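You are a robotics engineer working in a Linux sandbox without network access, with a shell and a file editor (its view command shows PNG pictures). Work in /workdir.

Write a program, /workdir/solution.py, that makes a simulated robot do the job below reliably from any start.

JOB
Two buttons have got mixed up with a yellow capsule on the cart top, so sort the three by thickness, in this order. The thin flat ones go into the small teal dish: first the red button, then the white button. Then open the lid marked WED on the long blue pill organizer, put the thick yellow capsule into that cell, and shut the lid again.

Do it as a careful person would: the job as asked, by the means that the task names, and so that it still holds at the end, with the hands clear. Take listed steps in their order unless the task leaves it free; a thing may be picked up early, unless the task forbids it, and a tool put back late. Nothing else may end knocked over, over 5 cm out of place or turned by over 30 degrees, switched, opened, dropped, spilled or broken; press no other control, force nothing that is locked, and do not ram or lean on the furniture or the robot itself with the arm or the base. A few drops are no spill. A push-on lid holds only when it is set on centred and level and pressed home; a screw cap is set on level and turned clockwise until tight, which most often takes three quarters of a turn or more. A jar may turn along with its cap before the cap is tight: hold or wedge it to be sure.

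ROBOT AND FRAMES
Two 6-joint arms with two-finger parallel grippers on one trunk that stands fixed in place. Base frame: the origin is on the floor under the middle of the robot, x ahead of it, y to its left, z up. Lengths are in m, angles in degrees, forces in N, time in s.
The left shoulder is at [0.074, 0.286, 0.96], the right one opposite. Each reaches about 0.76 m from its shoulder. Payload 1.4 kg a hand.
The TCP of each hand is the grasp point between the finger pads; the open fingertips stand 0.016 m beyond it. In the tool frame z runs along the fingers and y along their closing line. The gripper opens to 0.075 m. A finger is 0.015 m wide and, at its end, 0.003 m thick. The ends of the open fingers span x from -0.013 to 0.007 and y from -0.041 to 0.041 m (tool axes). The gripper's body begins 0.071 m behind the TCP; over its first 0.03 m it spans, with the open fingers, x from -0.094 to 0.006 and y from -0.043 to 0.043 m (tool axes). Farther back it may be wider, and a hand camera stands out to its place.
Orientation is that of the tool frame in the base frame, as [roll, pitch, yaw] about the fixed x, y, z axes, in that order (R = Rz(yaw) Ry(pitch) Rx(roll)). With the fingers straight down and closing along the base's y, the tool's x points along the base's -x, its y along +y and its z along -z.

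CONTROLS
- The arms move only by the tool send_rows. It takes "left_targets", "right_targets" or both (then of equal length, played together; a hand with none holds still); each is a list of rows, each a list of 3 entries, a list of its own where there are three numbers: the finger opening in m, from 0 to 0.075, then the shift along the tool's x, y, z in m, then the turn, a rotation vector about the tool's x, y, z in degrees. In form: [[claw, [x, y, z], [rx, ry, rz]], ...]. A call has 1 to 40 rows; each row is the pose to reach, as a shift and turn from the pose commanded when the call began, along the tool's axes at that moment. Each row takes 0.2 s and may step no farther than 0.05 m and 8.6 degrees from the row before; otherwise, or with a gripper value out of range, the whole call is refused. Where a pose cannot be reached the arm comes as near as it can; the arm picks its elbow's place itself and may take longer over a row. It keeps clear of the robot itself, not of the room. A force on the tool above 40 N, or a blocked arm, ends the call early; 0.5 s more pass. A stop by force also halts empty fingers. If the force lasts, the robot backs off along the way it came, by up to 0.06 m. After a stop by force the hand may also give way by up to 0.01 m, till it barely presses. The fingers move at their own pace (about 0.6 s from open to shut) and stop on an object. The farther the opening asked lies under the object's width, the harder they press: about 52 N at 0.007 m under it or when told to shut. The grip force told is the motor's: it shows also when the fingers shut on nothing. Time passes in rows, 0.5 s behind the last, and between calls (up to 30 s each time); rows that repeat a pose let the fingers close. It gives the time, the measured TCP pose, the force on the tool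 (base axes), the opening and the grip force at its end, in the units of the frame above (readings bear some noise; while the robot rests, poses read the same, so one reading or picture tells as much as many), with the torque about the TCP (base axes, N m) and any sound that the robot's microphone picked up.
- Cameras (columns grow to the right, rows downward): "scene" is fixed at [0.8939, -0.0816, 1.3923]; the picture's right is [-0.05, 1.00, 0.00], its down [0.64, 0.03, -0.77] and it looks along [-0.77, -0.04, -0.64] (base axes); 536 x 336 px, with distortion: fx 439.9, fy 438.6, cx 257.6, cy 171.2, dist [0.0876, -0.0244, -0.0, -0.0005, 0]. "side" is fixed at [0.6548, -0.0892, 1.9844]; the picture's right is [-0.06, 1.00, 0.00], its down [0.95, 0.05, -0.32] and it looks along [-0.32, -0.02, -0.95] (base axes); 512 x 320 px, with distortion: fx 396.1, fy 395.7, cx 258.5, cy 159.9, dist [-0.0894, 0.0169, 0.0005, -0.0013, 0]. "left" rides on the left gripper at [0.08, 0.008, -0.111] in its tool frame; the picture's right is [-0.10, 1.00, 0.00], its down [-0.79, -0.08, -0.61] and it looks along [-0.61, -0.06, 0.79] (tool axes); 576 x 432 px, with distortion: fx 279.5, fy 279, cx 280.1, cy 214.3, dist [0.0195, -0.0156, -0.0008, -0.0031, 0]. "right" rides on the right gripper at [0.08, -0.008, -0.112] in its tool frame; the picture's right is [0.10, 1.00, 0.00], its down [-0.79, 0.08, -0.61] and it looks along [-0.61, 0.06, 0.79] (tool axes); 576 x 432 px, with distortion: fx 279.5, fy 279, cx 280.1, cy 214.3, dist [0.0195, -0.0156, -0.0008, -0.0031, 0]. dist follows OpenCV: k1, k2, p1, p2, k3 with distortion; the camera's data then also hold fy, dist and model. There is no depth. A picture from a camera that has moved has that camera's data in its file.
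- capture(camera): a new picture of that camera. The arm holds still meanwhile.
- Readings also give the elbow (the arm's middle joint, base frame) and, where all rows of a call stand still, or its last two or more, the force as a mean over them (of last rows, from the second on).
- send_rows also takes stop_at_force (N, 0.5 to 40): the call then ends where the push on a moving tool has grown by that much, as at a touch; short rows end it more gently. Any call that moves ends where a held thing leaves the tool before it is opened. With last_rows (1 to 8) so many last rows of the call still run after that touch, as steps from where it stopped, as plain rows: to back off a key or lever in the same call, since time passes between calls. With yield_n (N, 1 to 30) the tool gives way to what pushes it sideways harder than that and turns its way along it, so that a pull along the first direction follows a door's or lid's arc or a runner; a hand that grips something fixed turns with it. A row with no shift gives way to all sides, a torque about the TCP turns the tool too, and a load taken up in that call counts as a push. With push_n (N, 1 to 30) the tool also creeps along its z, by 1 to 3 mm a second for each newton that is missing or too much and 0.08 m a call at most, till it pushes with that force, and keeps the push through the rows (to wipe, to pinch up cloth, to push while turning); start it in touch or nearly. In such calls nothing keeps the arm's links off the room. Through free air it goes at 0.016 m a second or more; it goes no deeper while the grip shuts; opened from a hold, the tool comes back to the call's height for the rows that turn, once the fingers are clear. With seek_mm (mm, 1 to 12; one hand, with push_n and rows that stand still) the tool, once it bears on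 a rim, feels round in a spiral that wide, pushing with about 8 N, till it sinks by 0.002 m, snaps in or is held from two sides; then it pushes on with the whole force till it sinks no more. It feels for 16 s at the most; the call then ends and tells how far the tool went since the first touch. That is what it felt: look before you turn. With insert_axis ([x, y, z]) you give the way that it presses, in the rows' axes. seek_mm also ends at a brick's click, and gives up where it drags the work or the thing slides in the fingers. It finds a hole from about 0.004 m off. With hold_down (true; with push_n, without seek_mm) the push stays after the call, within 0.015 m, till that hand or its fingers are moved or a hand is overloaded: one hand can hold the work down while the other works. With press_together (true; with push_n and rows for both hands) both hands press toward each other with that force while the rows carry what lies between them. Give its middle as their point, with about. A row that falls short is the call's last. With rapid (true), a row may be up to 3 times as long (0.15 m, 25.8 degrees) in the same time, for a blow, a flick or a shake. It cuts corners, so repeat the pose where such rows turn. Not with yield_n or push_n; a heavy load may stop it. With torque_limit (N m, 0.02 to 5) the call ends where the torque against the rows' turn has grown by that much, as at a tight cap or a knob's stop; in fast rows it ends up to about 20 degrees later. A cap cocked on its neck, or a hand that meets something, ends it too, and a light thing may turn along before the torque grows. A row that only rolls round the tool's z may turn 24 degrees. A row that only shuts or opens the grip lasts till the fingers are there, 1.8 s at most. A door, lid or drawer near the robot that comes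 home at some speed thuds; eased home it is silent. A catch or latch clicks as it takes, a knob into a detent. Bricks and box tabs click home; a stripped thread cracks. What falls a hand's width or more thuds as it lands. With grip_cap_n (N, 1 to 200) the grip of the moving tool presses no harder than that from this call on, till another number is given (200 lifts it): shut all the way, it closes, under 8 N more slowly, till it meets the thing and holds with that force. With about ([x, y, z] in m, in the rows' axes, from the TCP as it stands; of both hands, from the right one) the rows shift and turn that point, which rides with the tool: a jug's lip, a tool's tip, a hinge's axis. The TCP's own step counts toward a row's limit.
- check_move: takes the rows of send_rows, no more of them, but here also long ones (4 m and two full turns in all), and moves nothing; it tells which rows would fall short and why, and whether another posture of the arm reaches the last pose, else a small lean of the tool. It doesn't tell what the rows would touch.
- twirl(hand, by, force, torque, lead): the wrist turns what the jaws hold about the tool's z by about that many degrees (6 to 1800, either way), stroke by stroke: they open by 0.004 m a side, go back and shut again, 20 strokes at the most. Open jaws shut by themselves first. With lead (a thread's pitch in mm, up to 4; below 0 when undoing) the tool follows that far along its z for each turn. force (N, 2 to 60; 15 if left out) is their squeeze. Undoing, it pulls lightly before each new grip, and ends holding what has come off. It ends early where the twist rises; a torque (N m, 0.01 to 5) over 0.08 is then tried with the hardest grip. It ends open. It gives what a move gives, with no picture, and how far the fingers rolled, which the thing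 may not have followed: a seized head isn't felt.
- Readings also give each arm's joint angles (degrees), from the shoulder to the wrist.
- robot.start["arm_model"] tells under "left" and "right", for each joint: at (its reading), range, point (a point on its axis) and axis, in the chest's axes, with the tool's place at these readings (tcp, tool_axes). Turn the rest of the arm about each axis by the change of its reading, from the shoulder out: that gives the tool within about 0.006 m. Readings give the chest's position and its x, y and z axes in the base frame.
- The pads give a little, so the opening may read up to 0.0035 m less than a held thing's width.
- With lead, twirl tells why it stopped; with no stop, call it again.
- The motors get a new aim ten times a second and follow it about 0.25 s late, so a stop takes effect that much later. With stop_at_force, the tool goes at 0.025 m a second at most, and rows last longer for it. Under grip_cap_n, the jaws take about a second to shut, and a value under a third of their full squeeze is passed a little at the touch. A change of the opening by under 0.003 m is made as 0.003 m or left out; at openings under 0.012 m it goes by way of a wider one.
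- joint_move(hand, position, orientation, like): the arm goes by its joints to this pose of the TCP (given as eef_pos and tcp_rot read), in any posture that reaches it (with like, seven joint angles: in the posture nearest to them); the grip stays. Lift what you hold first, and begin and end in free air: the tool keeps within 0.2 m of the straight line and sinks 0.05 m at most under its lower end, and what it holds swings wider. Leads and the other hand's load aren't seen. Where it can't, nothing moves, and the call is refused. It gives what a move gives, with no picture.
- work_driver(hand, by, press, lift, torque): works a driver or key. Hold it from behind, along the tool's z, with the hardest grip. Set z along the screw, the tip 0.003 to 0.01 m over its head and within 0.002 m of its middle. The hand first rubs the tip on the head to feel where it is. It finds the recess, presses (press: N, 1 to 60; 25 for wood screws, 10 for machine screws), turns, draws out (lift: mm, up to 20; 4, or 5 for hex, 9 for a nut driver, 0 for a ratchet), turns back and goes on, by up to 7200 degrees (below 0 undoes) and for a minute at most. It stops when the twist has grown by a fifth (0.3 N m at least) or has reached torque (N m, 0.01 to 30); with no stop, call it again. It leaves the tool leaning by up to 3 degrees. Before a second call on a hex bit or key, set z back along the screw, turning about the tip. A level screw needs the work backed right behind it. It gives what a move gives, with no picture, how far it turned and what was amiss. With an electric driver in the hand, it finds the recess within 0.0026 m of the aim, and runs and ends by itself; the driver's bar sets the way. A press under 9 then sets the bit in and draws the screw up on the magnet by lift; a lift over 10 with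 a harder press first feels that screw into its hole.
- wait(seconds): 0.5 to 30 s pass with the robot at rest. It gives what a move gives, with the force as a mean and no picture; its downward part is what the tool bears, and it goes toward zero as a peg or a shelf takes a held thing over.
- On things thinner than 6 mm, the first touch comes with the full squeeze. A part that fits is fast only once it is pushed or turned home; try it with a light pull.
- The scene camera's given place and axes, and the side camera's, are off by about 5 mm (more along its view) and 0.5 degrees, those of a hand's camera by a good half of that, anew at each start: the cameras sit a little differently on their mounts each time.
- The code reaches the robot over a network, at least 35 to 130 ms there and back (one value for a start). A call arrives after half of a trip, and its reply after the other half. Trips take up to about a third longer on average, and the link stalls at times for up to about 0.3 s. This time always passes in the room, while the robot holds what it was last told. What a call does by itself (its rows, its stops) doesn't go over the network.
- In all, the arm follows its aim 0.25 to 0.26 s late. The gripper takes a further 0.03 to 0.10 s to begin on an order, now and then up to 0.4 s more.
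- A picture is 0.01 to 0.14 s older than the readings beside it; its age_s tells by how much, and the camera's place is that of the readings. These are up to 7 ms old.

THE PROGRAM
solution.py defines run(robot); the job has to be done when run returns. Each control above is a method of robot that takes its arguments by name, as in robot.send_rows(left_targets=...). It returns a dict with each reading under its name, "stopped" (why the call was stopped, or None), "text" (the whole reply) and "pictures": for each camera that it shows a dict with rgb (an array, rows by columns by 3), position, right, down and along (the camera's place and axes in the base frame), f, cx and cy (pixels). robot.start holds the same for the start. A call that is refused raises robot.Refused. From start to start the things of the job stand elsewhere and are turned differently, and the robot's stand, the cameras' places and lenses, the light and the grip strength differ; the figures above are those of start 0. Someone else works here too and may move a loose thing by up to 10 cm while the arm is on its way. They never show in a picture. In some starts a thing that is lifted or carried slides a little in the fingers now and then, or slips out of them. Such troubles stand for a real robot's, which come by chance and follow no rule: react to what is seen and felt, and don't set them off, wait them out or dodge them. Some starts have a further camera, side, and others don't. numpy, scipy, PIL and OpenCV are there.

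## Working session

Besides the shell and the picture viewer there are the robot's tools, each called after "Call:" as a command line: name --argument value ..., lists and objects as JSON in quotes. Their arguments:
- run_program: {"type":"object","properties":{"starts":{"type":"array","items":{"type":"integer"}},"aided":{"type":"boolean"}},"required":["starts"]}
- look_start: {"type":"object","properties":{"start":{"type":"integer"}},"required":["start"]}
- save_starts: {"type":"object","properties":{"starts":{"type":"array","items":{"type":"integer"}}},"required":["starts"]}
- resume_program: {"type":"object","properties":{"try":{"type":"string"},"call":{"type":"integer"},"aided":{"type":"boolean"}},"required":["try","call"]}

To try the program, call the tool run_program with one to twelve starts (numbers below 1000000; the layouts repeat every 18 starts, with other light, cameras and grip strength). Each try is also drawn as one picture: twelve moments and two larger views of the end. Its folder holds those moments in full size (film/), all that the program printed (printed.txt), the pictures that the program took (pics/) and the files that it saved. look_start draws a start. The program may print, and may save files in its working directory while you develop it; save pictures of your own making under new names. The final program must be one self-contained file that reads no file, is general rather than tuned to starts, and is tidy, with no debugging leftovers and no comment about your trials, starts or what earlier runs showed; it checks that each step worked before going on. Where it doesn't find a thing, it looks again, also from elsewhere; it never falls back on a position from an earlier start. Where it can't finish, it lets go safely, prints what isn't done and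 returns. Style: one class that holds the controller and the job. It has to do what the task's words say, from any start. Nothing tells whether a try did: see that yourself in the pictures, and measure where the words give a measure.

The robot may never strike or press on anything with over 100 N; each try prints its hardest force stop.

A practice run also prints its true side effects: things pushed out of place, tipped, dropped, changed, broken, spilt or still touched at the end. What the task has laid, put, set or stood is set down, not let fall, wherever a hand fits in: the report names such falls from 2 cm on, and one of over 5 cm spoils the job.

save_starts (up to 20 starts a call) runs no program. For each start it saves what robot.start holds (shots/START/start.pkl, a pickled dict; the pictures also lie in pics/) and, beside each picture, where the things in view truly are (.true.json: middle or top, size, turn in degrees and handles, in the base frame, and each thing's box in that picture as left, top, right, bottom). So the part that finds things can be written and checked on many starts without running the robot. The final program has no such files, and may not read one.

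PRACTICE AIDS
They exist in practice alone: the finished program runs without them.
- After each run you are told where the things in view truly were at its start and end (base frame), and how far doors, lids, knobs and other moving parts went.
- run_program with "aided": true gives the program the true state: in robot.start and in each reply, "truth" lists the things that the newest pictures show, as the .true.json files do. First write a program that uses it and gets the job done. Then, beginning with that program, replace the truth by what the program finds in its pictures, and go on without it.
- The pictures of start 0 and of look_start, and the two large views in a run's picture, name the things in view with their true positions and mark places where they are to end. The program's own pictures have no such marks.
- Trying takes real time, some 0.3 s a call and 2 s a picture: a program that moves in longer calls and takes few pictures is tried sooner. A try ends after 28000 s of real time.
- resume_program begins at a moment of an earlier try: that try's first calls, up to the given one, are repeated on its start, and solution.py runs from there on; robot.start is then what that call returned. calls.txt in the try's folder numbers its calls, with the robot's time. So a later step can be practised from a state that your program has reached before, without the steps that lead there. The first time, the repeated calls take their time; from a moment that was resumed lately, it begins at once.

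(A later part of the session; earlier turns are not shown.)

```bash
cd /workdir && cat src/a_head.py src/a_init.py src/c_motion.py
```

```text
"""Put two buttons into a dish and a capsule into the WED cell of a pill organizer.

The arms' readings are off by millimetres and degrees, so every picture is used twice: the
outlines of the known shapes tell where the things are, and also where the camera truly is.
Lengths are in metres and angles in degrees.
"""
from functools import lru_cache
from itertools import product
from types import SimpleNamespace

import cv2
import numpy as np
from scipy import ndimage
from scipy.optimize import least_squares
from scipy.spatial.transform import Rotation

HANDS = ("left", "right")
SIDE = {"left": 1, "right": -1}
RED, WHITE, CAPSULE, DISH, ORGANIZER = "red button", "white button", "capsule", "dish", "organizer"
SMALL = (RED, WHITE, CAPSULE)
DAYS = ("SUN", "MON", "TUE", "WED", "THU", "FRI", "SAT")
UP = np.array([0.0, 0.0, 1.0])

# The organizer's frame: origin under its middle, x toward the hinges, y along the row of cells.
BODY = np.array([0.025, 0.126, 0.024])
CELL_PITCH, CELL_FLOOR = 0.0357, 0.004
LID_LENGTH, LID_WIDTH, LID_TOP = 0.0613, 0.034, 0.0256
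HINGE_X, HINGE_Z = 0.0255, 0.025
BUTTON_RADIUS, BUTTON_HEIGHT = 0.0126, 0.003
CAPSULE_RADII = np.array([0.012, 0.005, 0.005])
DISH_RADIUS, DISH_FOOT, DISH_HEIGHT, DISH_FLOOR = 0.0502, 0.034, 0.0202, 0.006

# A finger's sections: place along the tool's z, its two edges in x, and its thickness.
FINGER = ((0.016, -0.0057, 0.0052, 0.0026), (-0.006, -0.028, 0.0037, 0.0079),
          (-0.024, -0.045, 0.005, 0.013), (-0.054, -0.075, 0.006, 0.023), (-0.071, -0.094, 0.006, 0.023))
FINGER_END = FINGER[0][0]
TIP = np.array([0.0, 0.0, FINGER_END])
OPEN = 0.075
JOINT_LAG = np.array([0.1, 0.55, 0.4, 0.2, 0.2, 0.2])
ELBOW, LEAST_BEND = 2, 30.0
JOINT_STIFFNESS = np.array([1.4, 1.4, 1.4, 0.35, 0.2, 0.2])


def turn(axis, degrees):
    return Rotation.from_euler(axis, degrees, degrees=True).as_matrix()


def from_vector(degrees):
    return cv2.Rodrigues(np.radians(np.asarray(degrees, float)))[0]


def to_vector(matrix):
    return Rotation.from_matrix(matrix).as_rotvec(degrees=True)


def hand_axes(yaw, lean, roll=0.0):
    """Tool axes with the fingers leant from straight down toward a heading, then rolled."""
    return turn("z", yaw) @ turn("y", 180 - lean) @ turn("z", roll)


def between(start, end, step, swing, least=1):
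    """Poses after one pose up to another, in steps of at most this length and this turn."""
    shift, spin = end[0] - start[0], to_vector(end[1] @ start[1].T)
    count = max(int(max(np.linalg.norm(shift) / step, np.linalg.norm(spin) / swing)) + 1, least)
    return [(start[0] + shift * k / count, from_vector(spin * k / count) @ start[1]) for k in range(1, count + 1)]


def box(xs, ys, zs):
    return np.array(list(product(xs, ys, zs)), float)


def ring(radius, height, count=32):
    angle = np.arange(count) * 2 * np.pi / count
    return np.c_[radius * np.cos(angle), radius * np.sin(angle), np.full(count, height)]


def ellipsoid(radii):
    slices = [ring(np.sin(a), np.cos(a), 20) for a in np.linspace(0.05, np.pi - 0.05, 15)]
    return np.concatenate(slices)[:, ::-1] * radii


SOLIDS = {
    RED: np.r_[ring(BUTTON_RADIUS, 0), ring(BUTTON_RADIUS, BUTTON_HEIGHT)],
    WHITE: np.r_[ring(BUTTON_RADIUS, 0), ring(BUTTON_RADIUS, BUTTON_HEIGHT)],
    CAPSULE: ellipsoid(CAPSULE_RADII) + CAPSULE_RADII[2] * UP,
    DISH: np.r_[ring(DISH_FOOT, 0, 48), ring(DISH_RADIUS, DISH_HEIGHT, 48)],
}
LINES = [np.ones((1, 27), np.uint8), np.ones((27, 1), np.uint8), np.eye(21, dtype=np.uint8),
         np.eye(21, dtype=np.uint8)[::-1].copy()]


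def organizer_solids(cell_y, lid_angle):
    """The body, the shut lids on either side of a cell, and that cell's lid."""
    front, end = HINGE_X - LID_LENGTH, 3 * CELL_PITCH + LID_WIDTH / 2
    lid = box((-LID_LENGTH, 0), (cell_y - LID_WIDTH / 2, cell_y + LID_WIDTH / 2),
              (BODY[2] - HINGE_Z, LID_TOP - HINGE_Z))
    solids = [box((-BODY[0], BODY[0]), (-BODY[1], BODY[1]), (0, BODY[2])),
              lid @ turn("y", lid_angle).T + [HINGE_X, 0, HINGE_Z]]
    for side in (-1, 1):
        solids.append(box((front, HINGE_X), (cell_y + side * LID_WIDTH / 2, side * end),
                          (BODY[2], LID_TOP)))
    return solids


def finger_solids(gap, sections):
    return [np.concatenate([box((far, near), (side * gap / 2, side * (gap / 2 + thick)), (z,))
                            for z, far, near, thick in sections]) for side in (-1, 1)]


@lru_cache
def hand_points(gap):
    """Points that outline the gripper, its camera and the wrist, in the tool's frame."""
    sections = np.array(FINGER)[::-1]
    points = []
    for z in np.arange(FINGER_END, sections[0, 0], -0.005):
        far, near, thick = (np.interp(z, sections[:, 0], sections[:, k]) for k in (1, 2, 3))
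        points.append(box(np.linspace(far, near, 4), np.outer((-1, 1), (gap / 2, gap / 2 + thick)).ravel(), (z,)))
    points.append(box(np.linspace(-0.094, 0.02, 7), np.linspace(-0.048, 0.048, 7), (-0.071, -0.088, -0.105)))
    points.append(box((0.055, 0.08, 0.105), np.linspace(-0.028, 0.028, 4), np.linspace(-0.098, -0.145, 4)))
    points += [ring(radius, z, 12) for radius, z in ((0.04, -0.13), (0.04, -0.16), (0.06, -0.2))]
    return np.concatenate(points)


def tip_pose(point, axes, tip=TIP):
    """The pose that brings a point of the tool, by default between the fingertips, to a place."""
    return point - axes @ tip, axes


def shifted(pose, shift):
    return pose[0] + shift, pose[1]


def box_distance(points, low, high):
    beyond = np.maximum(low - points, points - high)
    return np.linalg.norm(np.maximum(beyond, 0), axis=1) + np.minimum(beyond.max(1), 0)


def silhouette(solid, position, axes):
    local = (solid - position) @ axes
    flat = local[:, :2] / np.maximum(local[:, 2:], 0.01)
    return flat[cv2.convexHull(flat.astype(np.float32), returnPoints=False).ravel()]


def outline_error(rays, solids, position, axes):
    """Signed distance of image points, at unit focal length, from the solids' joint outline."""
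    error = np.full(len(rays), np.inf)
    for solid in solids:
        hull = silhouette(solid, position, axes)
        edge = np.roll(hull, -1, 0) - hull
        normal = np.c_[edge[:, 1], -edge[:, 0]] / np.linalg.norm(edge, axis=1)[:, None]
        error = np.minimum(error, (rays @ normal.T - (normal * hull).sum(1)).max(1))
    return error


def soften(error, scale):
    """Residuals whose squares add up to a Cauchy loss."""
    return np.sign(error) * scale * np.sqrt(np.log1p((error / scale) ** 2))


def trace(mask, score, backdrop, reach=2.5):
    """Subpixel points on the rim of a mask, where a trusted backdrop lies outside of it."""
    contours = cv2.findContours(mask.astype(np.uint8), cv2.RETR_EXTERNAL, cv2.CHAIN_APPROX_NONE)[0]
    if not contours:
        return np.zeros((0, 2))
    rim = np.concatenate(contours).reshape(-1, 2)
    smooth = cv2.GaussianBlur(mask.astype(np.float32), (0, 0), 1.5)
    normal = -np.c_[cv2.Sobel(smooth, -1, 1, 0)[rim[:, 1], rim[:, 0]],
                    cv2.Sobel(smooth, -1, 0, 1)[rim[:, 1], rim[:, 0]]]
    normal /= np.linalg.norm(normal, axis=1)[:, None] + 1e-9
    steps = np.linspace(-reach, reach + 1, 15)
    across = rim[:, None] + normal[:, None] * steps[:, None]
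    value = ndimage.map_coordinates(score, [across[..., 1], across[..., 0]], order=1, mode="nearest")
    inside, outside = value[:, :2].mean(1), value[:, -2:].mean(1)
    share = np.clip((value - outside[:, None]) / (inside - outside + 1e-9)[:, None], 0, 1)
    offset = steps[0] + ((share[:, 1:] + share[:, :-1]) / 2 * np.diff(steps)).sum(1)
    beyond = rim + normal * (reach + 1.5)
    trusted = ndimage.map_coordinates(backdrop.astype(np.uint8), beyond.T[::-1], order=0) > 0
    return (rim + normal * offset[:, None])[trusted & (inside > outside) & normal.any(1)]


def to_rays(view, pixels):
    if len(pixels) == 0:
        return np.zeros((0, 2))
    pixels = np.array(pixels, float).reshape(-1, 1, 2)
    return cv2.undistortPoints(pixels, view.matrix, view.dist).reshape(-1, 2)


def evidence(view, rim, mask):
    """Rays through the rim of a thing, and a few through its inside."""
    inside = np.argwhere(ndimage.binary_erosion(mask))[:, ::-1]
    return to_rays(view, rim), to_rays(view, inside[::len(inside) // 40 + 1])


def misfit(view, seen, solids, position, axes):
    """Pixels by which a rim lies off the solids' outline, and by which an inside lies beyond it."""
    error = outline_error(np.concatenate(seen), solids, position, axes) * view.focal
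    return error[:len(seen[0])], np.maximum(error[len(seen[0]):], 0)


def to_pixels(view, points):
    """Where points of the room show in a view; far outside it if they can't be seen."""
    local = (np.asarray(points, float) - view.position) @ view.axes
    x, y = np.moveaxis(local[..., :2] / np.maximum(local[..., 2:], 1e-3), -1, 0)
    k1, k2, p1, p2, k3 = view.dist
    r2 = x * x + y * y
    gain = 1 + r2 * (k1 + r2 * (k2 + r2 * k3))
    bent = np.stack([x * gain + 2 * p1 * x * y + p2 * (r2 + 2 * x * x),
                     y * gain + 2 * p2 * x * y + p1 * (r2 + 2 * y * y)], -1)
    pixels = bent * np.diag(view.matrix)[:2] + view.matrix[:2, 2]
    return np.where((r2 < 2.5)[..., None], pixels, -1e4)


def on_level(view, rays, height):
    """Where rays meet a level plane; very far off if they pass above it."""
    way = np.c_[rays, np.ones(len(rays))] @ view.axes.T
    return view.position + way * ((height - view.position[2]) / np.minimum(way[:, 2:], -1e-4))


def sample(view, image, points):
    """An image's values at a two-dimensional array of points of the room."""
    pixels = to_pixels(view, points).astype(np.float32)
    return cv2.remap(image.astype(np.float32), pixels[..., 0], pixels[..., 1], cv2.INTER_LINEAR)


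def grid(xs, ys, height):
    return np.stack(np.broadcast_arrays(xs[:, None], ys[None, :], height), -1)


def colours(rgb):
    """Masks of the colours that matter, and for each thing a score that is high on it."""
    red, green, blue = np.moveaxis(rgb, -1, 0)
    r, g, b = np.moveaxis(cv2.GaussianBlur(rgb, (0, 0), 0.8), -1, 0)
    total = r + g + b + 15
    masks = {
        "wood": ((r - b) / total > 0.05) & (r > 20) & (g > 0.5 * r) & (g < 1.05 * r) & (g > b),
        "bluish": (b - g) / total > -0.012,
        ORGANIZER: ((b - r) / total > 0.08) & ((b - g) / total > 0.06),
        DISH: ((g - r) / total > 0.07) & ((b - g) / total < 0.05) & (b > 0.65 * g),
        RED: ((r - g) / total > 0.24) & ((g - b) / total < 0.1),
    }
    near_wood = masks["wood"] & (cv2.blur(masks[ORGANIZER].astype(np.float32), (121, 121)) > 0.001)
    warmth = np.median(((r + g) / 2 / (b + 1))[near_wood]) if near_wood.any() else 2.0
    scores = {
        ORGANIZER: blue - red,
        DISH: green + blue - 2 * red,
        RED: red - 2 * green + blue,
        WHITE: rgb.min(2) - 0.8 / warmth * rgb.max(2),
        CAPSULE: (red + green) / 2 - 0.75 * warmth * blue,
    }
    return masks, scores

class PillSorter:
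    """The controller and the job."""

    def __init__(self, robot):
        self.robot = robot
        self.reading = dict(robot.start)
        self.arms = {hand: self.make_arm(hand) for hand in HANDS}
        self.error = {camera: np.zeros(6) for camera in robot.start["pictures"]}
        self.aligned = set()
        self.top = self.reading["chest position"][2] - 0.15
        self.things = {}
        self.cell_y, self.lid_angle = 0.0, 0.0
        self.free_to = -np.inf
        self.hand = None

    def make_arm(self, hand):
        model, picture = self.reading["arm_model"][hand], self.reading["pictures"][hand]
        joints = [k for k, axis in enumerate(model["axis"]) if any(axis)]
        chest, chest_axes = np.array(self.reading["chest position"]), np.array(self.reading["chest axes"])
        position, tool = self.read_pose(hand)
        place = tool.T @ (picture["position"] - position)
        axes = tool.T @ np.array([picture["right"], picture["down"], picture["along"]]).T
        return SimpleNamespace(
            joints=joints, angles=np.array(model["at"])[joints], limits=np.array(model["range"])[joints],
            points=np.array(model["point"])[joints] @ chest_axes + chest,
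            axes=np.array(model["axis"])[joints] @ chest_axes, tcp=position, tool=tool,
            camera_given=place, camera_place=place, camera_axes=Rotation.from_matrix(axes).as_matrix(),
            calibrated=False, parked=False, gap=min(self.reading[hand + "_finger_gap"], OPEN), aim=(position, tool),
            lead=np.array([-JOINT_LAG, JOINT_LAG]), rising=np.zeros(len(joints), int))

    def read_pose(self, hand):
        return np.array(self.reading[hand + "_eef_pos"]), turn("xyz", self.reading[hand + "_tcp_rot"])

    # ---- Moving ----

    def forward(self, hand, angles):
        """The tool's pose as it would be read at these joint angles, and its Jacobian."""
        arm = self.arms[hand]
        spin, shift, points, axes = np.eye(3), np.zeros(3), [], []
        for point, axis, change in zip(arm.points, arm.axes, angles - arm.angles):
            points.append(spin @ point + shift)
            axes.append(spin @ axis)
            step = from_vector(axis * change)
            shift, spin = shift + spin @ (point - step @ point), spin @ step
        position = spin @ arm.tcp + shift
        return position, spin @ arm.tool, np.c_[np.cross(axes, position - np.array(points)), axes].T

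    def inverse(self, hand, pose, angles):
        """Joint angles within the limits that come nearest to a pose, its position first."""
        low, high = (self.arms[hand].limits + [1.5, -1.5]).T
        weight = np.repeat([1.0, 0.1], 3)
        for _ in range(40):
            position, tool, jacobian = self.forward(hand, angles)
            miss = weight * np.r_[pose[0] - position, cv2.Rodrigues(pose[1] @ tool.T)[0].ravel()]
            jacobian = weight[:, None] * jacobian
            for _ in range(2):
                step = np.degrees(np.linalg.solve(jacobian.T @ jacobian + 1e-5 * np.eye(6), jacobian.T @ miss))
                jacobian = jacobian * ~((angles <= low) & (step < 0) | (angles >= high) & (step > 0))
            angles = np.clip(angles + step / max(1.0, np.abs(step).max() / 15), low, high)
            if np.abs(step).max() < 0.005:
                break
        return angles

    def joint_angles(self, hand):
        angles = np.array(self.reading[hand + "_joint angles"])[self.arms[hand].joints]
        return self.inverse(hand, self.read_pose(hand), angles)

    def pose(self, hand):
        """Where the tool truly is, as far as the pictures have told."""
        position, tool = self.read_pose(hand)
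        return position + self.error[hand][:3] / 1000, from_vector(self.error[hand][3:]) @ tool

    def as_read(self, hand, pose):
        return pose[0] - self.error[hand][:3] / 1000, from_vector(-self.error[hand][3:]) @ pose[1]

    def send(self, hand, aims, **options):
        """Command a hand through these poses. Tells whether it went all the way."""
        arm = self.arms[hand]
        for first in range(0, len(aims), 40):
            batch, (position, tool) = aims[first:first + 40], arm.aim
            rows = [[arm.gap, (tool.T @ (p - position)).tolist(), to_vector(tool.T @ r).tolist()] for p, r in batch]
            reply = self.robot.send_rows(**{hand + "_targets": rows}, **options)
            self.reading.update(reply)
            if reply["stopped"] or "out of reach" in reply["text"]:
                arm.aim = self.read_pose(hand)
                return False
            arm.aim = batch[-1]
        return True

    def glide(self, hand, poses, speed=0.1, touching=False):
        """Move along straight lines through true poses. Each joint is led by as much as it
        trails in its direction, which is learnt anew from every move through free air."""
        arm = self.arms[hand]
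        here, way = self.read_pose(hand), [self.joint_angles(hand)]
        for goal in (self.as_read(hand, pose) for pose in poses):
            for pose in between(here, goal, 0.2 * speed, 6.0):
                angles = self.inverse(hand, pose, way[-1])
                way += list(np.linspace(way[-1], angles, int(np.abs(angles - way[-1])[:4].max() / 4) + 2)[1:])
            here = goal
        aims = [arm.aim]
        for before, angles in zip(way, way[1:]):
            arm.rising = np.where(np.abs(angles - before) > 0.1, angles > before, arm.rising)
            led = np.clip(angles + np.choose(arm.rising, arm.lead), *(arm.limits + [0.5, -0.5]).T)
            aims += between(aims[-1], self.forward(hand, led)[:2], 0.045, 8.0)
        last = aims.pop()
        aims += [between(aims[-1], last, 1.0, 360.0, 4)[2]] + [last] * 4
        if not self.send(hand, aims[1:]):
            return False
        if not touching:
            lead = np.clip(led - self.joint_angles(hand), -1.6, 1.6)
            arm.lead[arm.rising, np.arange(6)] = lead
            arm.lead[1 - arm.rising, np.arange(6)] = np.where(
                arm.rising, np.minimum(arm.lead[0], lead), np.maximum(arm.lead[1], lead))
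        return True

    def settle(self, hand, pose, within=0.0008, speed=0.05):
        """Bring the tool onto a true pose in free air."""
        for _ in range(4):
            if not self.glide(hand, [pose], speed):
                return False
            if np.linalg.norm(self.pose(hand)[0] - pose[0]) < within:
                return True
        return np.linalg.norm(self.pose(hand)[0] - pose[0]) < within + 0.003

    def grip(self, hand, gap, force=20.0):
        arm = self.arms[hand]
        arm.gap = gap
        self.send(hand, [arm.aim] * 3, grip_cap_n=force)

    def look(self, camera, names=SMALL):
        view = self.make_view(camera, self.robot.capture(camera=camera)["pictures"][camera])
        if camera in HANDS and not self.arms[camera].calibrated:
            self.calibrate_camera(view)
            view.position, view.axes = self.camera_pose(view, view.error)
        return self.measure(view, names)

    def glance(self, hand):
        return self.align(self.make_view(hand, self.robot.capture(camera=hand)["pictures"][hand]))

    def tip(self, hand, tip=TIP):
        position, tool = self.pose(hand)
        return position + tool @ tip

    def on_organizer(self, point):
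        """A point of the organizer's frame in the room."""
        x, y, yaw = self.things[ORGANIZER]
        return turn("z", yaw) @ point + [x, y, self.top]

    def bear(self, hand, force):
        """Press on what the tool touches, by leading each soft joint as this force needs."""
        arm = self.arms[hand]
        angles = self.joint_angles(hand)
        torque = self.forward(hand, angles)[2][:3].T @ force
        led = angles + np.choose(torque > 0, arm.lead) * np.tanh(np.abs(torque) / 0.2) + torque / JOINT_STIFFNESS
        pose = self.forward(hand, np.clip(led, *(arm.limits + [0.5, -0.5]).T))[:2]
        return self.send(hand, between(arm.aim, pose, 0.004, 2.0) + [pose])
```

```bash
cd /workdir && cat src/d_plan.py src/e_job.py
```

```text
    # ---- Planning ----

    def reach(self, hand, pose):
        """Joint angles for a true pose, and the degrees that they have to spare (below 0: out of reach)."""
        arm, (position, tool) = self.arms[hand], self.as_read(hand, pose)
        angles = self.inverse(hand, (position, tool), np.r_[arm.angles[:-1], 0.0])
        reached = self.forward(hand, angles)
        miss = 1000 * np.linalg.norm(reached[0] - position) + np.linalg.norm(to_vector(reached[1] @ tool.T))
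        return angles, min(np.abs(angles[:, None] - arm.limits).min(), angles[ELBOW] - LEAST_BEND) - miss

    def clearance(self, pose, gap, ignored):
        """How far a hand keeps from the things, and its body from the cart top."""
        points = hand_points(gap) @ pose[1].T + pose[0]
        room = [points[hand_points(gap)[:, 2] < -0.03, 2] - self.top]
        for name, place in self.things.items():
            if name in ignored:
                continue
            local = (points - [*place[:2], self.floor_under(name, place)]) @ from_vector(place[2] * UP)
            if name == ORGANIZER:
                on_lid = (local - [HINGE_X, self.cell_y, HINGE_Z]) @ turn("y", self.lid_angle)
                room.append(box_distance(local, [HINGE_X - LID_LENGTH, -BODY[1], -1], [*BODY[:2], LID_TOP]))
                room.append(box_distance(on_lid, [-LID_LENGTH, -LID_WIDTH / 2, 0], [0, LID_WIDTH / 2, 0]))
            elif name == DISH:
                upright = np.c_[np.hypot(local[:, 0], local[:, 1]), local[:, 2]]
                room.append(box_distance(upright, [DISH_FOOT + 0.006, -1], [DISH_RADIUS, DISH_HEIGHT]))
            else:
                room.append(box_distance(local, np.r_[SOLIDS[name].min(0)[:2], -1], SOLIDS[name].max(0)))
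        return min(distances.min() for distances in room)

    def crowding(self, pose, gap):
        """How far a hand comes into the zone around whatever stands on the left of the cart top."""
        if ORGANIZER not in self.things:
            return 0.0
        points = hand_points(gap) @ pose[1].T + pose[0]
        outside = np.c_[self.things[ORGANIZER][0] - 0.1 - points[:, 0], self.free_to - points[:, 1]]
        return max(0.055 - box_distance(outside, -np.inf, 0.0).min(), 0.0)

    def choose(self, hand, options, ignored=(), spare=8.0):
        """The option whose pose the hand reaches with the most room and at the least cost."""
        for option in options:
            option.room = self.clearance(option.pose, option.gap, ignored)
            option.merit = 1000 * min(option.room, 0.012) - 250 * self.crowding(option.pose, option.gap) - option.cost
        best = None
        for option in sorted(options, key=lambda o: -o.merit):
            if option.room < -0.002 or best and option.merit <= best.merit:
                continue
            left_over = self.reach(hand, option.pose)[1]
            option.merit -= max(spare - left_over, 0)
            option.left_over = left_over
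            if left_over > 2 and (not best or option.merit > best.merit):
                best = option
        return best

    def travel(self, hand, goal, height=0.05, ignored=()):
        """Go up, across and down to a true pose, by the lowest way that keeps clear."""
        start, first, last = self.pose(hand), self.joint_angles(hand), self.reach(hand, goal)[0]
        tilt, gap = from_vector(self.error[hand][3:]), self.arms[hand].gap
        shares = np.linspace(0, 1, 13)
        spins = [tilt @ self.forward(hand, first + share * (last - first))[1] for share in shares]
        tips = [pose[0] + pose[1] @ TIP for pose in (start, goal)]
        best, best_merit = None, -np.inf
        for rise, pull in product((0, 0.02, 0.05, 0.08), (0, 0.04, 0.08)):
            way = tips[0] + np.outer(shares, tips[1] - tips[0]) - np.outer(np.sin(np.pi * shares), [pull, 0, 0])
            way[:, 2] = np.maximum(way[:, 2], self.top + height + rise)
            poses = [tip_pose(*pair) for pair in zip(way, spins)]
            rooms = [min(self.clearance(p, gap, ignored), 0.012) - 0.25 * self.crowding(p, gap) for p in poses]
            merit = sum(rooms) - 0.1 * rise - 0.15 * pull
            if merit > best_merit:
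                best, best_merit = poses, merit
        return self.glide(hand, best + [goal], 0.12)

    def plan_grasp(self, hand, name):
        """A pose with the fingertips on the cart top on either side of a small thing."""
        x, y, yaw = self.things[name]
        point = np.array([x, y, self.floor_under(name, self.things[name])])
        headings = [(heading, 0) for heading in range(-150, 151, 15)]
        if name == CAPSULE:
            headings = [((yaw + skew + flip + 180) % 360 - 180, skew)
                        for skew in (0, -12, 12, -24, 24, -36, 36) for flip in (0, 180)]
        gaps = (0.034, 0.024) if name == CAPSULE else (0.046, 0.036)
        return self.choose(hand, [
            SimpleNamespace(hand=hand, gap=gap, heading=heading, lean=lean,
                            pose=tip_pose(point, hand_axes(heading, lean)),
                            cost=0.15 * abs(lean - 12) + 0.02 * abs(heading) + 0.006 * skew ** 2 + 2 * (gap < gaps[0]))
            for (heading, skew), lean, gap in product(headings, (-6, 3, 12, 20, 28, 36), gaps)], ignored=[name])

    def plan_drop(self, grasp):
        """A pose with the fingertips on the dish's floor, beside what lies there already."""
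        middle = np.r_[self.things[DISH][:2], self.top + DISH_FLOOR]
        return self.choose(grasp.hand, [
            SimpleNamespace(gap=0.034, offset=(offset := turn("z", heading) @ [ahead, 0, 0]),
                            pose=tip_pose(middle + offset, hand_axes(heading, lean)),
                            cost=0.25 * abs(lean - grasp.lean) + 0.02 * abs(heading - grasp.heading)
                            + 1000 * sum(max(0.029 - np.hypot(*(place - middle - offset)[:2]), 0)
                                         for name, place in self.things.items() if name in SMALL))
            for heading, lean, ahead in product(range(-60, 91, 15), (3, 12, 20, 28, 36, 44), (-0.015, 0.015))])

    def plan_on_organizer(self, hand, point, gap, poses, ignored=(ORGANIZER,), spare=8.0, tip=TIP):
        """Tool axes for work at a point of the organizer, out of (heading, lean, roll, cost)."""
        place, yaw = self.on_organizer(point), self.things[ORGANIZER][2]
        best = self.choose(hand, [
            SimpleNamespace(gap=gap, pose=tip_pose(place, hand_axes(yaw + heading, lean, roll), tip), cost=cost,
                            choice=(heading, lean))
            for heading, lean, roll, cost in poses], ignored, spare)
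        return best

    # ---- Looking about ----

    def park(self, hand):
        if not self.arms[hand].parked:
            side = SIDE[hand]
            self.travel(hand, tip_pose(np.array([0.26, side * 0.28, self.top + 0.15]), hand_axes(-side * 15, 14)), 0.12)
            self.arms[hand].parked = True

    def use(self, hand):
        """Let one hand work, with the other out of its way and its own camera calibrated."""
        self.park(HANDS[hand == "left"])
        self.hand, self.arms[hand].parked = hand, False
        for ahead in (0.01, 0.03, -0.09):
            if not self.arms[hand].calibrated and ORGANIZER in self.things:
                if hand not in self.aligned:
                    self.look_down(self.on_organizer([-0.05, 0, 0]))
                self.grip(hand, OPEN)
                self.look_down(self.on_organizer([ahead, -0.06 * (hand == "right"), 0]), 0.07, 25)

    def look_down(self, spot, height=0.12, lean=10):
        """Look at the cart top from over a spot, as nearly as the working hand may go there."""
        hand = self.hand
        y = min(spot[1], 0.11 if hand == "right" else max(self.free_to - 0.12, 0.0))
        point = np.array([max(spot[0] - 0.02, 0.33), max(y, -0.11) if hand == "left" else y, self.top + height])
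        view = self.choose(hand, [
            SimpleNamespace(gap=self.arms[hand].gap, pose=tip_pose(point, hand_axes(heading, lean + more)),
                            cost=0.3 * more + 0.1 * abs(heading))
            for heading, more in product((0, -20 * SIDE[hand]), range(0, 41, 5))], spare=5)
        if view:
            self.travel(hand, view.pose, 0.07)
        return self.look(hand)

    def search(self, name):
        """Look for a thing where it last was, then all over the cart top."""
        middle = self.things.get(ORGANIZER, [0.47, 0.0])[:2]
        spots = [self.things[name]] if name in self.things else []
        spots += [np.add(middle, step) for step in
                  ((-0.06, -0.1), (-0.06, 0.07), (0.05, -0.12), (-0.09, -0.22), (0.06, 0.04), (-0.12, -0.02))]
        if not any(name in self.look_down(spot).found for spot in spots):
            raise RuntimeError(f"the {name} is nowhere to be seen")

    def survey(self):
        pictures = self.robot.start["pictures"]
        for _ in range(2):
            self.measure_top(self.make_view("scene", pictures["scene"]))
        self.measure(self.make_view("scene", pictures["scene"]), ())
        self.use("right")
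        for name in (ORGANIZER, DISH):
            if name not in self.things:
                self.search(name)

    # ---- Picking and placing ----

    def holds(self, name):
        low, high = (0.004, 0.022) if name == CAPSULE else (0.015, 0.029)
        return low < self.reading[self.hand + "_finger_gap"] < high and self.reading[self.hand + "_grasp_force"] > 3

    def touch_down(self, pose):
        """Lower the fingertips till they bear lightly on what lies under this pose."""
        depth = 0.003
        for _ in range(3):
            self.glide(self.hand, [shifted(pose, -depth * UP)], 0.03, touching=True)
            short = self.pose(self.hand)[0][2] - pose[0][2] - 0.005 * abs(pose[1][2, 0])
            if short < 0.001:
                return
            depth += short

    def pick_up(self, name):
        """One attempt to take a small thing. Gives the grasp if the thing is held."""
        self.search(name)
        grasps = [grasp for hand in HANDS if (grasp := self.plan_grasp(hand, name))]
        if not grasps:
            raise RuntimeError(f"the {name} can't be reached")
        planned = self.things[name].copy()
        grasp = max(grasps, key=lambda g: g.merit + 3 * (g.hand == self.hand)
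                    - 150 * max(-SIDE[g.hand] * planned[1] - 0.12, 0))
        hand = grasp.hand
        self.use(hand)

        def over(height):
            place = self.things[name]
            return tip_pose(np.r_[place[:2], self.floor_under(name, place) + height], grasp.pose[1])

        self.grip(hand, grasp.gap)
        self.travel(hand, over(0.045))
        for height in (0.02, 0.01):
            found = self.look(hand, SMALL if height > 0.01 else [name]).found
            turned = abs((self.things[name][2] - planned[2] + 90) % 180 - 90) * (name == CAPSULE)
            if name not in found or np.hypot(*(self.things[name] - planned)[:2]) > 0.012 or turned > 20:
                return None
            self.settle(hand, over(height), 0.003 if height > 0.01 else 0.001)
        self.touch_down(over(0.0))
        self.look(hand, [name]); print('   AT TOUCH', (self.tip(hand) - over(0)[0] - over(0)[1] @ TIP) * 1000)
        self.grip(hand, 0.0, 10.0 if name == CAPSULE else 25.0)
        if self.holds(name):
            self.glide(hand, [over(0.036)], 0.05)
        if self.holds(name):
            del self.things[name]
            return grasp
        self.release(grasp.gap)
        return None

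    def release(self, gap):
        self.grip(self.hand, gap)
        self.glide(self.hand, [shifted(self.pose(self.hand), 0.04 * UP)], 0.05)

    def carry(self, name, goal, via):
        """Take the held thing low over the cart top to a pose, by way of a point of the organizer's frame."""
        if via is not None:
            self.travel(self.hand, tip_pose(self.on_organizer(via), self.pose(self.hand)[1]), 0.034)
        return self.holds(name) and self.travel(self.hand, goal, 0.034) and self.holds(name)

    def put_in_dish(self, name, grasp):
        """Set the held button down in the dish, going round the organizer's end."""
        hand = grasp.hand
        x, y, _ = (self.tip(hand) - self.on_organizer(np.zeros(3))) @ turn("z", self.things[ORGANIZER][2])
        via = [x, -BODY[1] - 0.025, 0.036] if y > -BODY[1] else None
        seen = False
        for _ in range(6):
            drop = self.plan_drop(grasp)
            if not drop:
                raise RuntimeError("the dish can't be reached")
            hover = shifted(drop.pose, 0.03 * UP)
            if seen and np.linalg.norm(self.pose(hand)[0] - hover[0]) < 0.007:
                break
            if not self.carry(name, hover, via):
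                return
            seen, via = DISH in self.look(hand, [other for other in (RED, WHITE) if other != name]).found, None
            if not seen:
                self.look("scene", ())
        else:
            raise RuntimeError("the dish is nowhere to be seen")
        self.settle(hand, shifted(drop.pose, 0.01 * UP), 0.002)
        self.touch_down(drop.pose)
        self.things[name] = np.r_[self.tip(hand)[:2], 0.0]
        self.release(drop.gap)

    def sort_button(self, name):
        for _ in range(6):
            grasp = self.pick_up(name)
            if grasp:
                self.put_in_dish(name, grasp)
                self.search(name)
                if self.in_dish(self.things[name]):
                    return
        raise RuntimeError(f"the {name} couldn't be moved")

    # ---- The lid ----

    def hold_organizer(self):
        """Set the right hand's shut fingers on the next lid, near the organizer's front wall."""
        hold = self.plan_on_organizer("right", [-0.018, self.cell_y - 0.042, LID_TOP], 0.0, [
            (heading, lean, 0, 0.1 * abs(heading - 85) + 0.3 * abs(lean - 38))
            for heading, lean in product(range(65, 96, 5), (30, 34, 38))], spare=12)
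        if not hold:
            raise RuntimeError("the organizer can't be held")
        self.arms["right"].parked = False
        self.grip("right", 0.0)
        self.travel("right", shifted(hold.pose, 0.03 * UP), 0.07)
        if not self.glance("right"):
            return False
        self.settle("right", shifted(hold.pose, 0.012 * UP), 0.002)
        self.glide("right", [hold.pose], 0.02, touching=True)
        return self.bear("right", -8 * UP) and self.bear("right", -14 * UP)

    def undo_catch(self):
        """Hook a finger of the left hand under the lid's lip and lift till the catch gives."""
        gap = 0.05
        finger = TIP + [0, gap / 2, 0]
        hook = self.plan_on_organizer("left", [-0.028, self.cell_y - 0.004, 0.018], gap, [
            (heading, lean, -90, 0.15 * abs(heading + 5) + 0.4 * abs(lean - 68))
            for heading, lean in product(range(-30, 6, 5), range(54, 71, 2))], spare=10, tip=finger)
        if not hook:
            raise RuntimeError("the lid can't be reached")

        def at(x, z, y=-0.004):
            return tip_pose(self.on_organizer([x, self.cell_y + y, z]), hook.pose[1], finger)

        self.grip("left", gap, 200.0)
        self.travel("left", at(-0.1, 0.055, 0.015), 0.08)
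        if not self.hold_organizer():
            return False
        self.look("left", ())
        self.settle("left", at(-0.05, 0.024), 0.003)
        if not self.glance("left"):
            return False
        self.settle("left", at(-0.044, 0.018))
        self.glide("left", [at(-0.028, 0.0145)], 0.02, touching=True)
        self.glance("left"); print('   AT HOOK', (self.tip("left", finger) - self.on_organizer(np.zeros(3))) * 1000)
        way, held = turn("z", self.things[ORGANIZER][2]) @ [0.2, 0, 1], 14.0
        for force in np.arange(2.0, 27.0, 1.5):
            if 1.5 * force + 4 > held and held < 36:
                held = min(held + 5, 36.0)
                self.bear("right", -held * UP)
            self.bear("left", force * way)
            if self.tip("left", finger)[2] > self.top + BODY[2] + 0.008 + 0.0004 * force:
                print('   RELEASE at', force)
                return True
        return False
```

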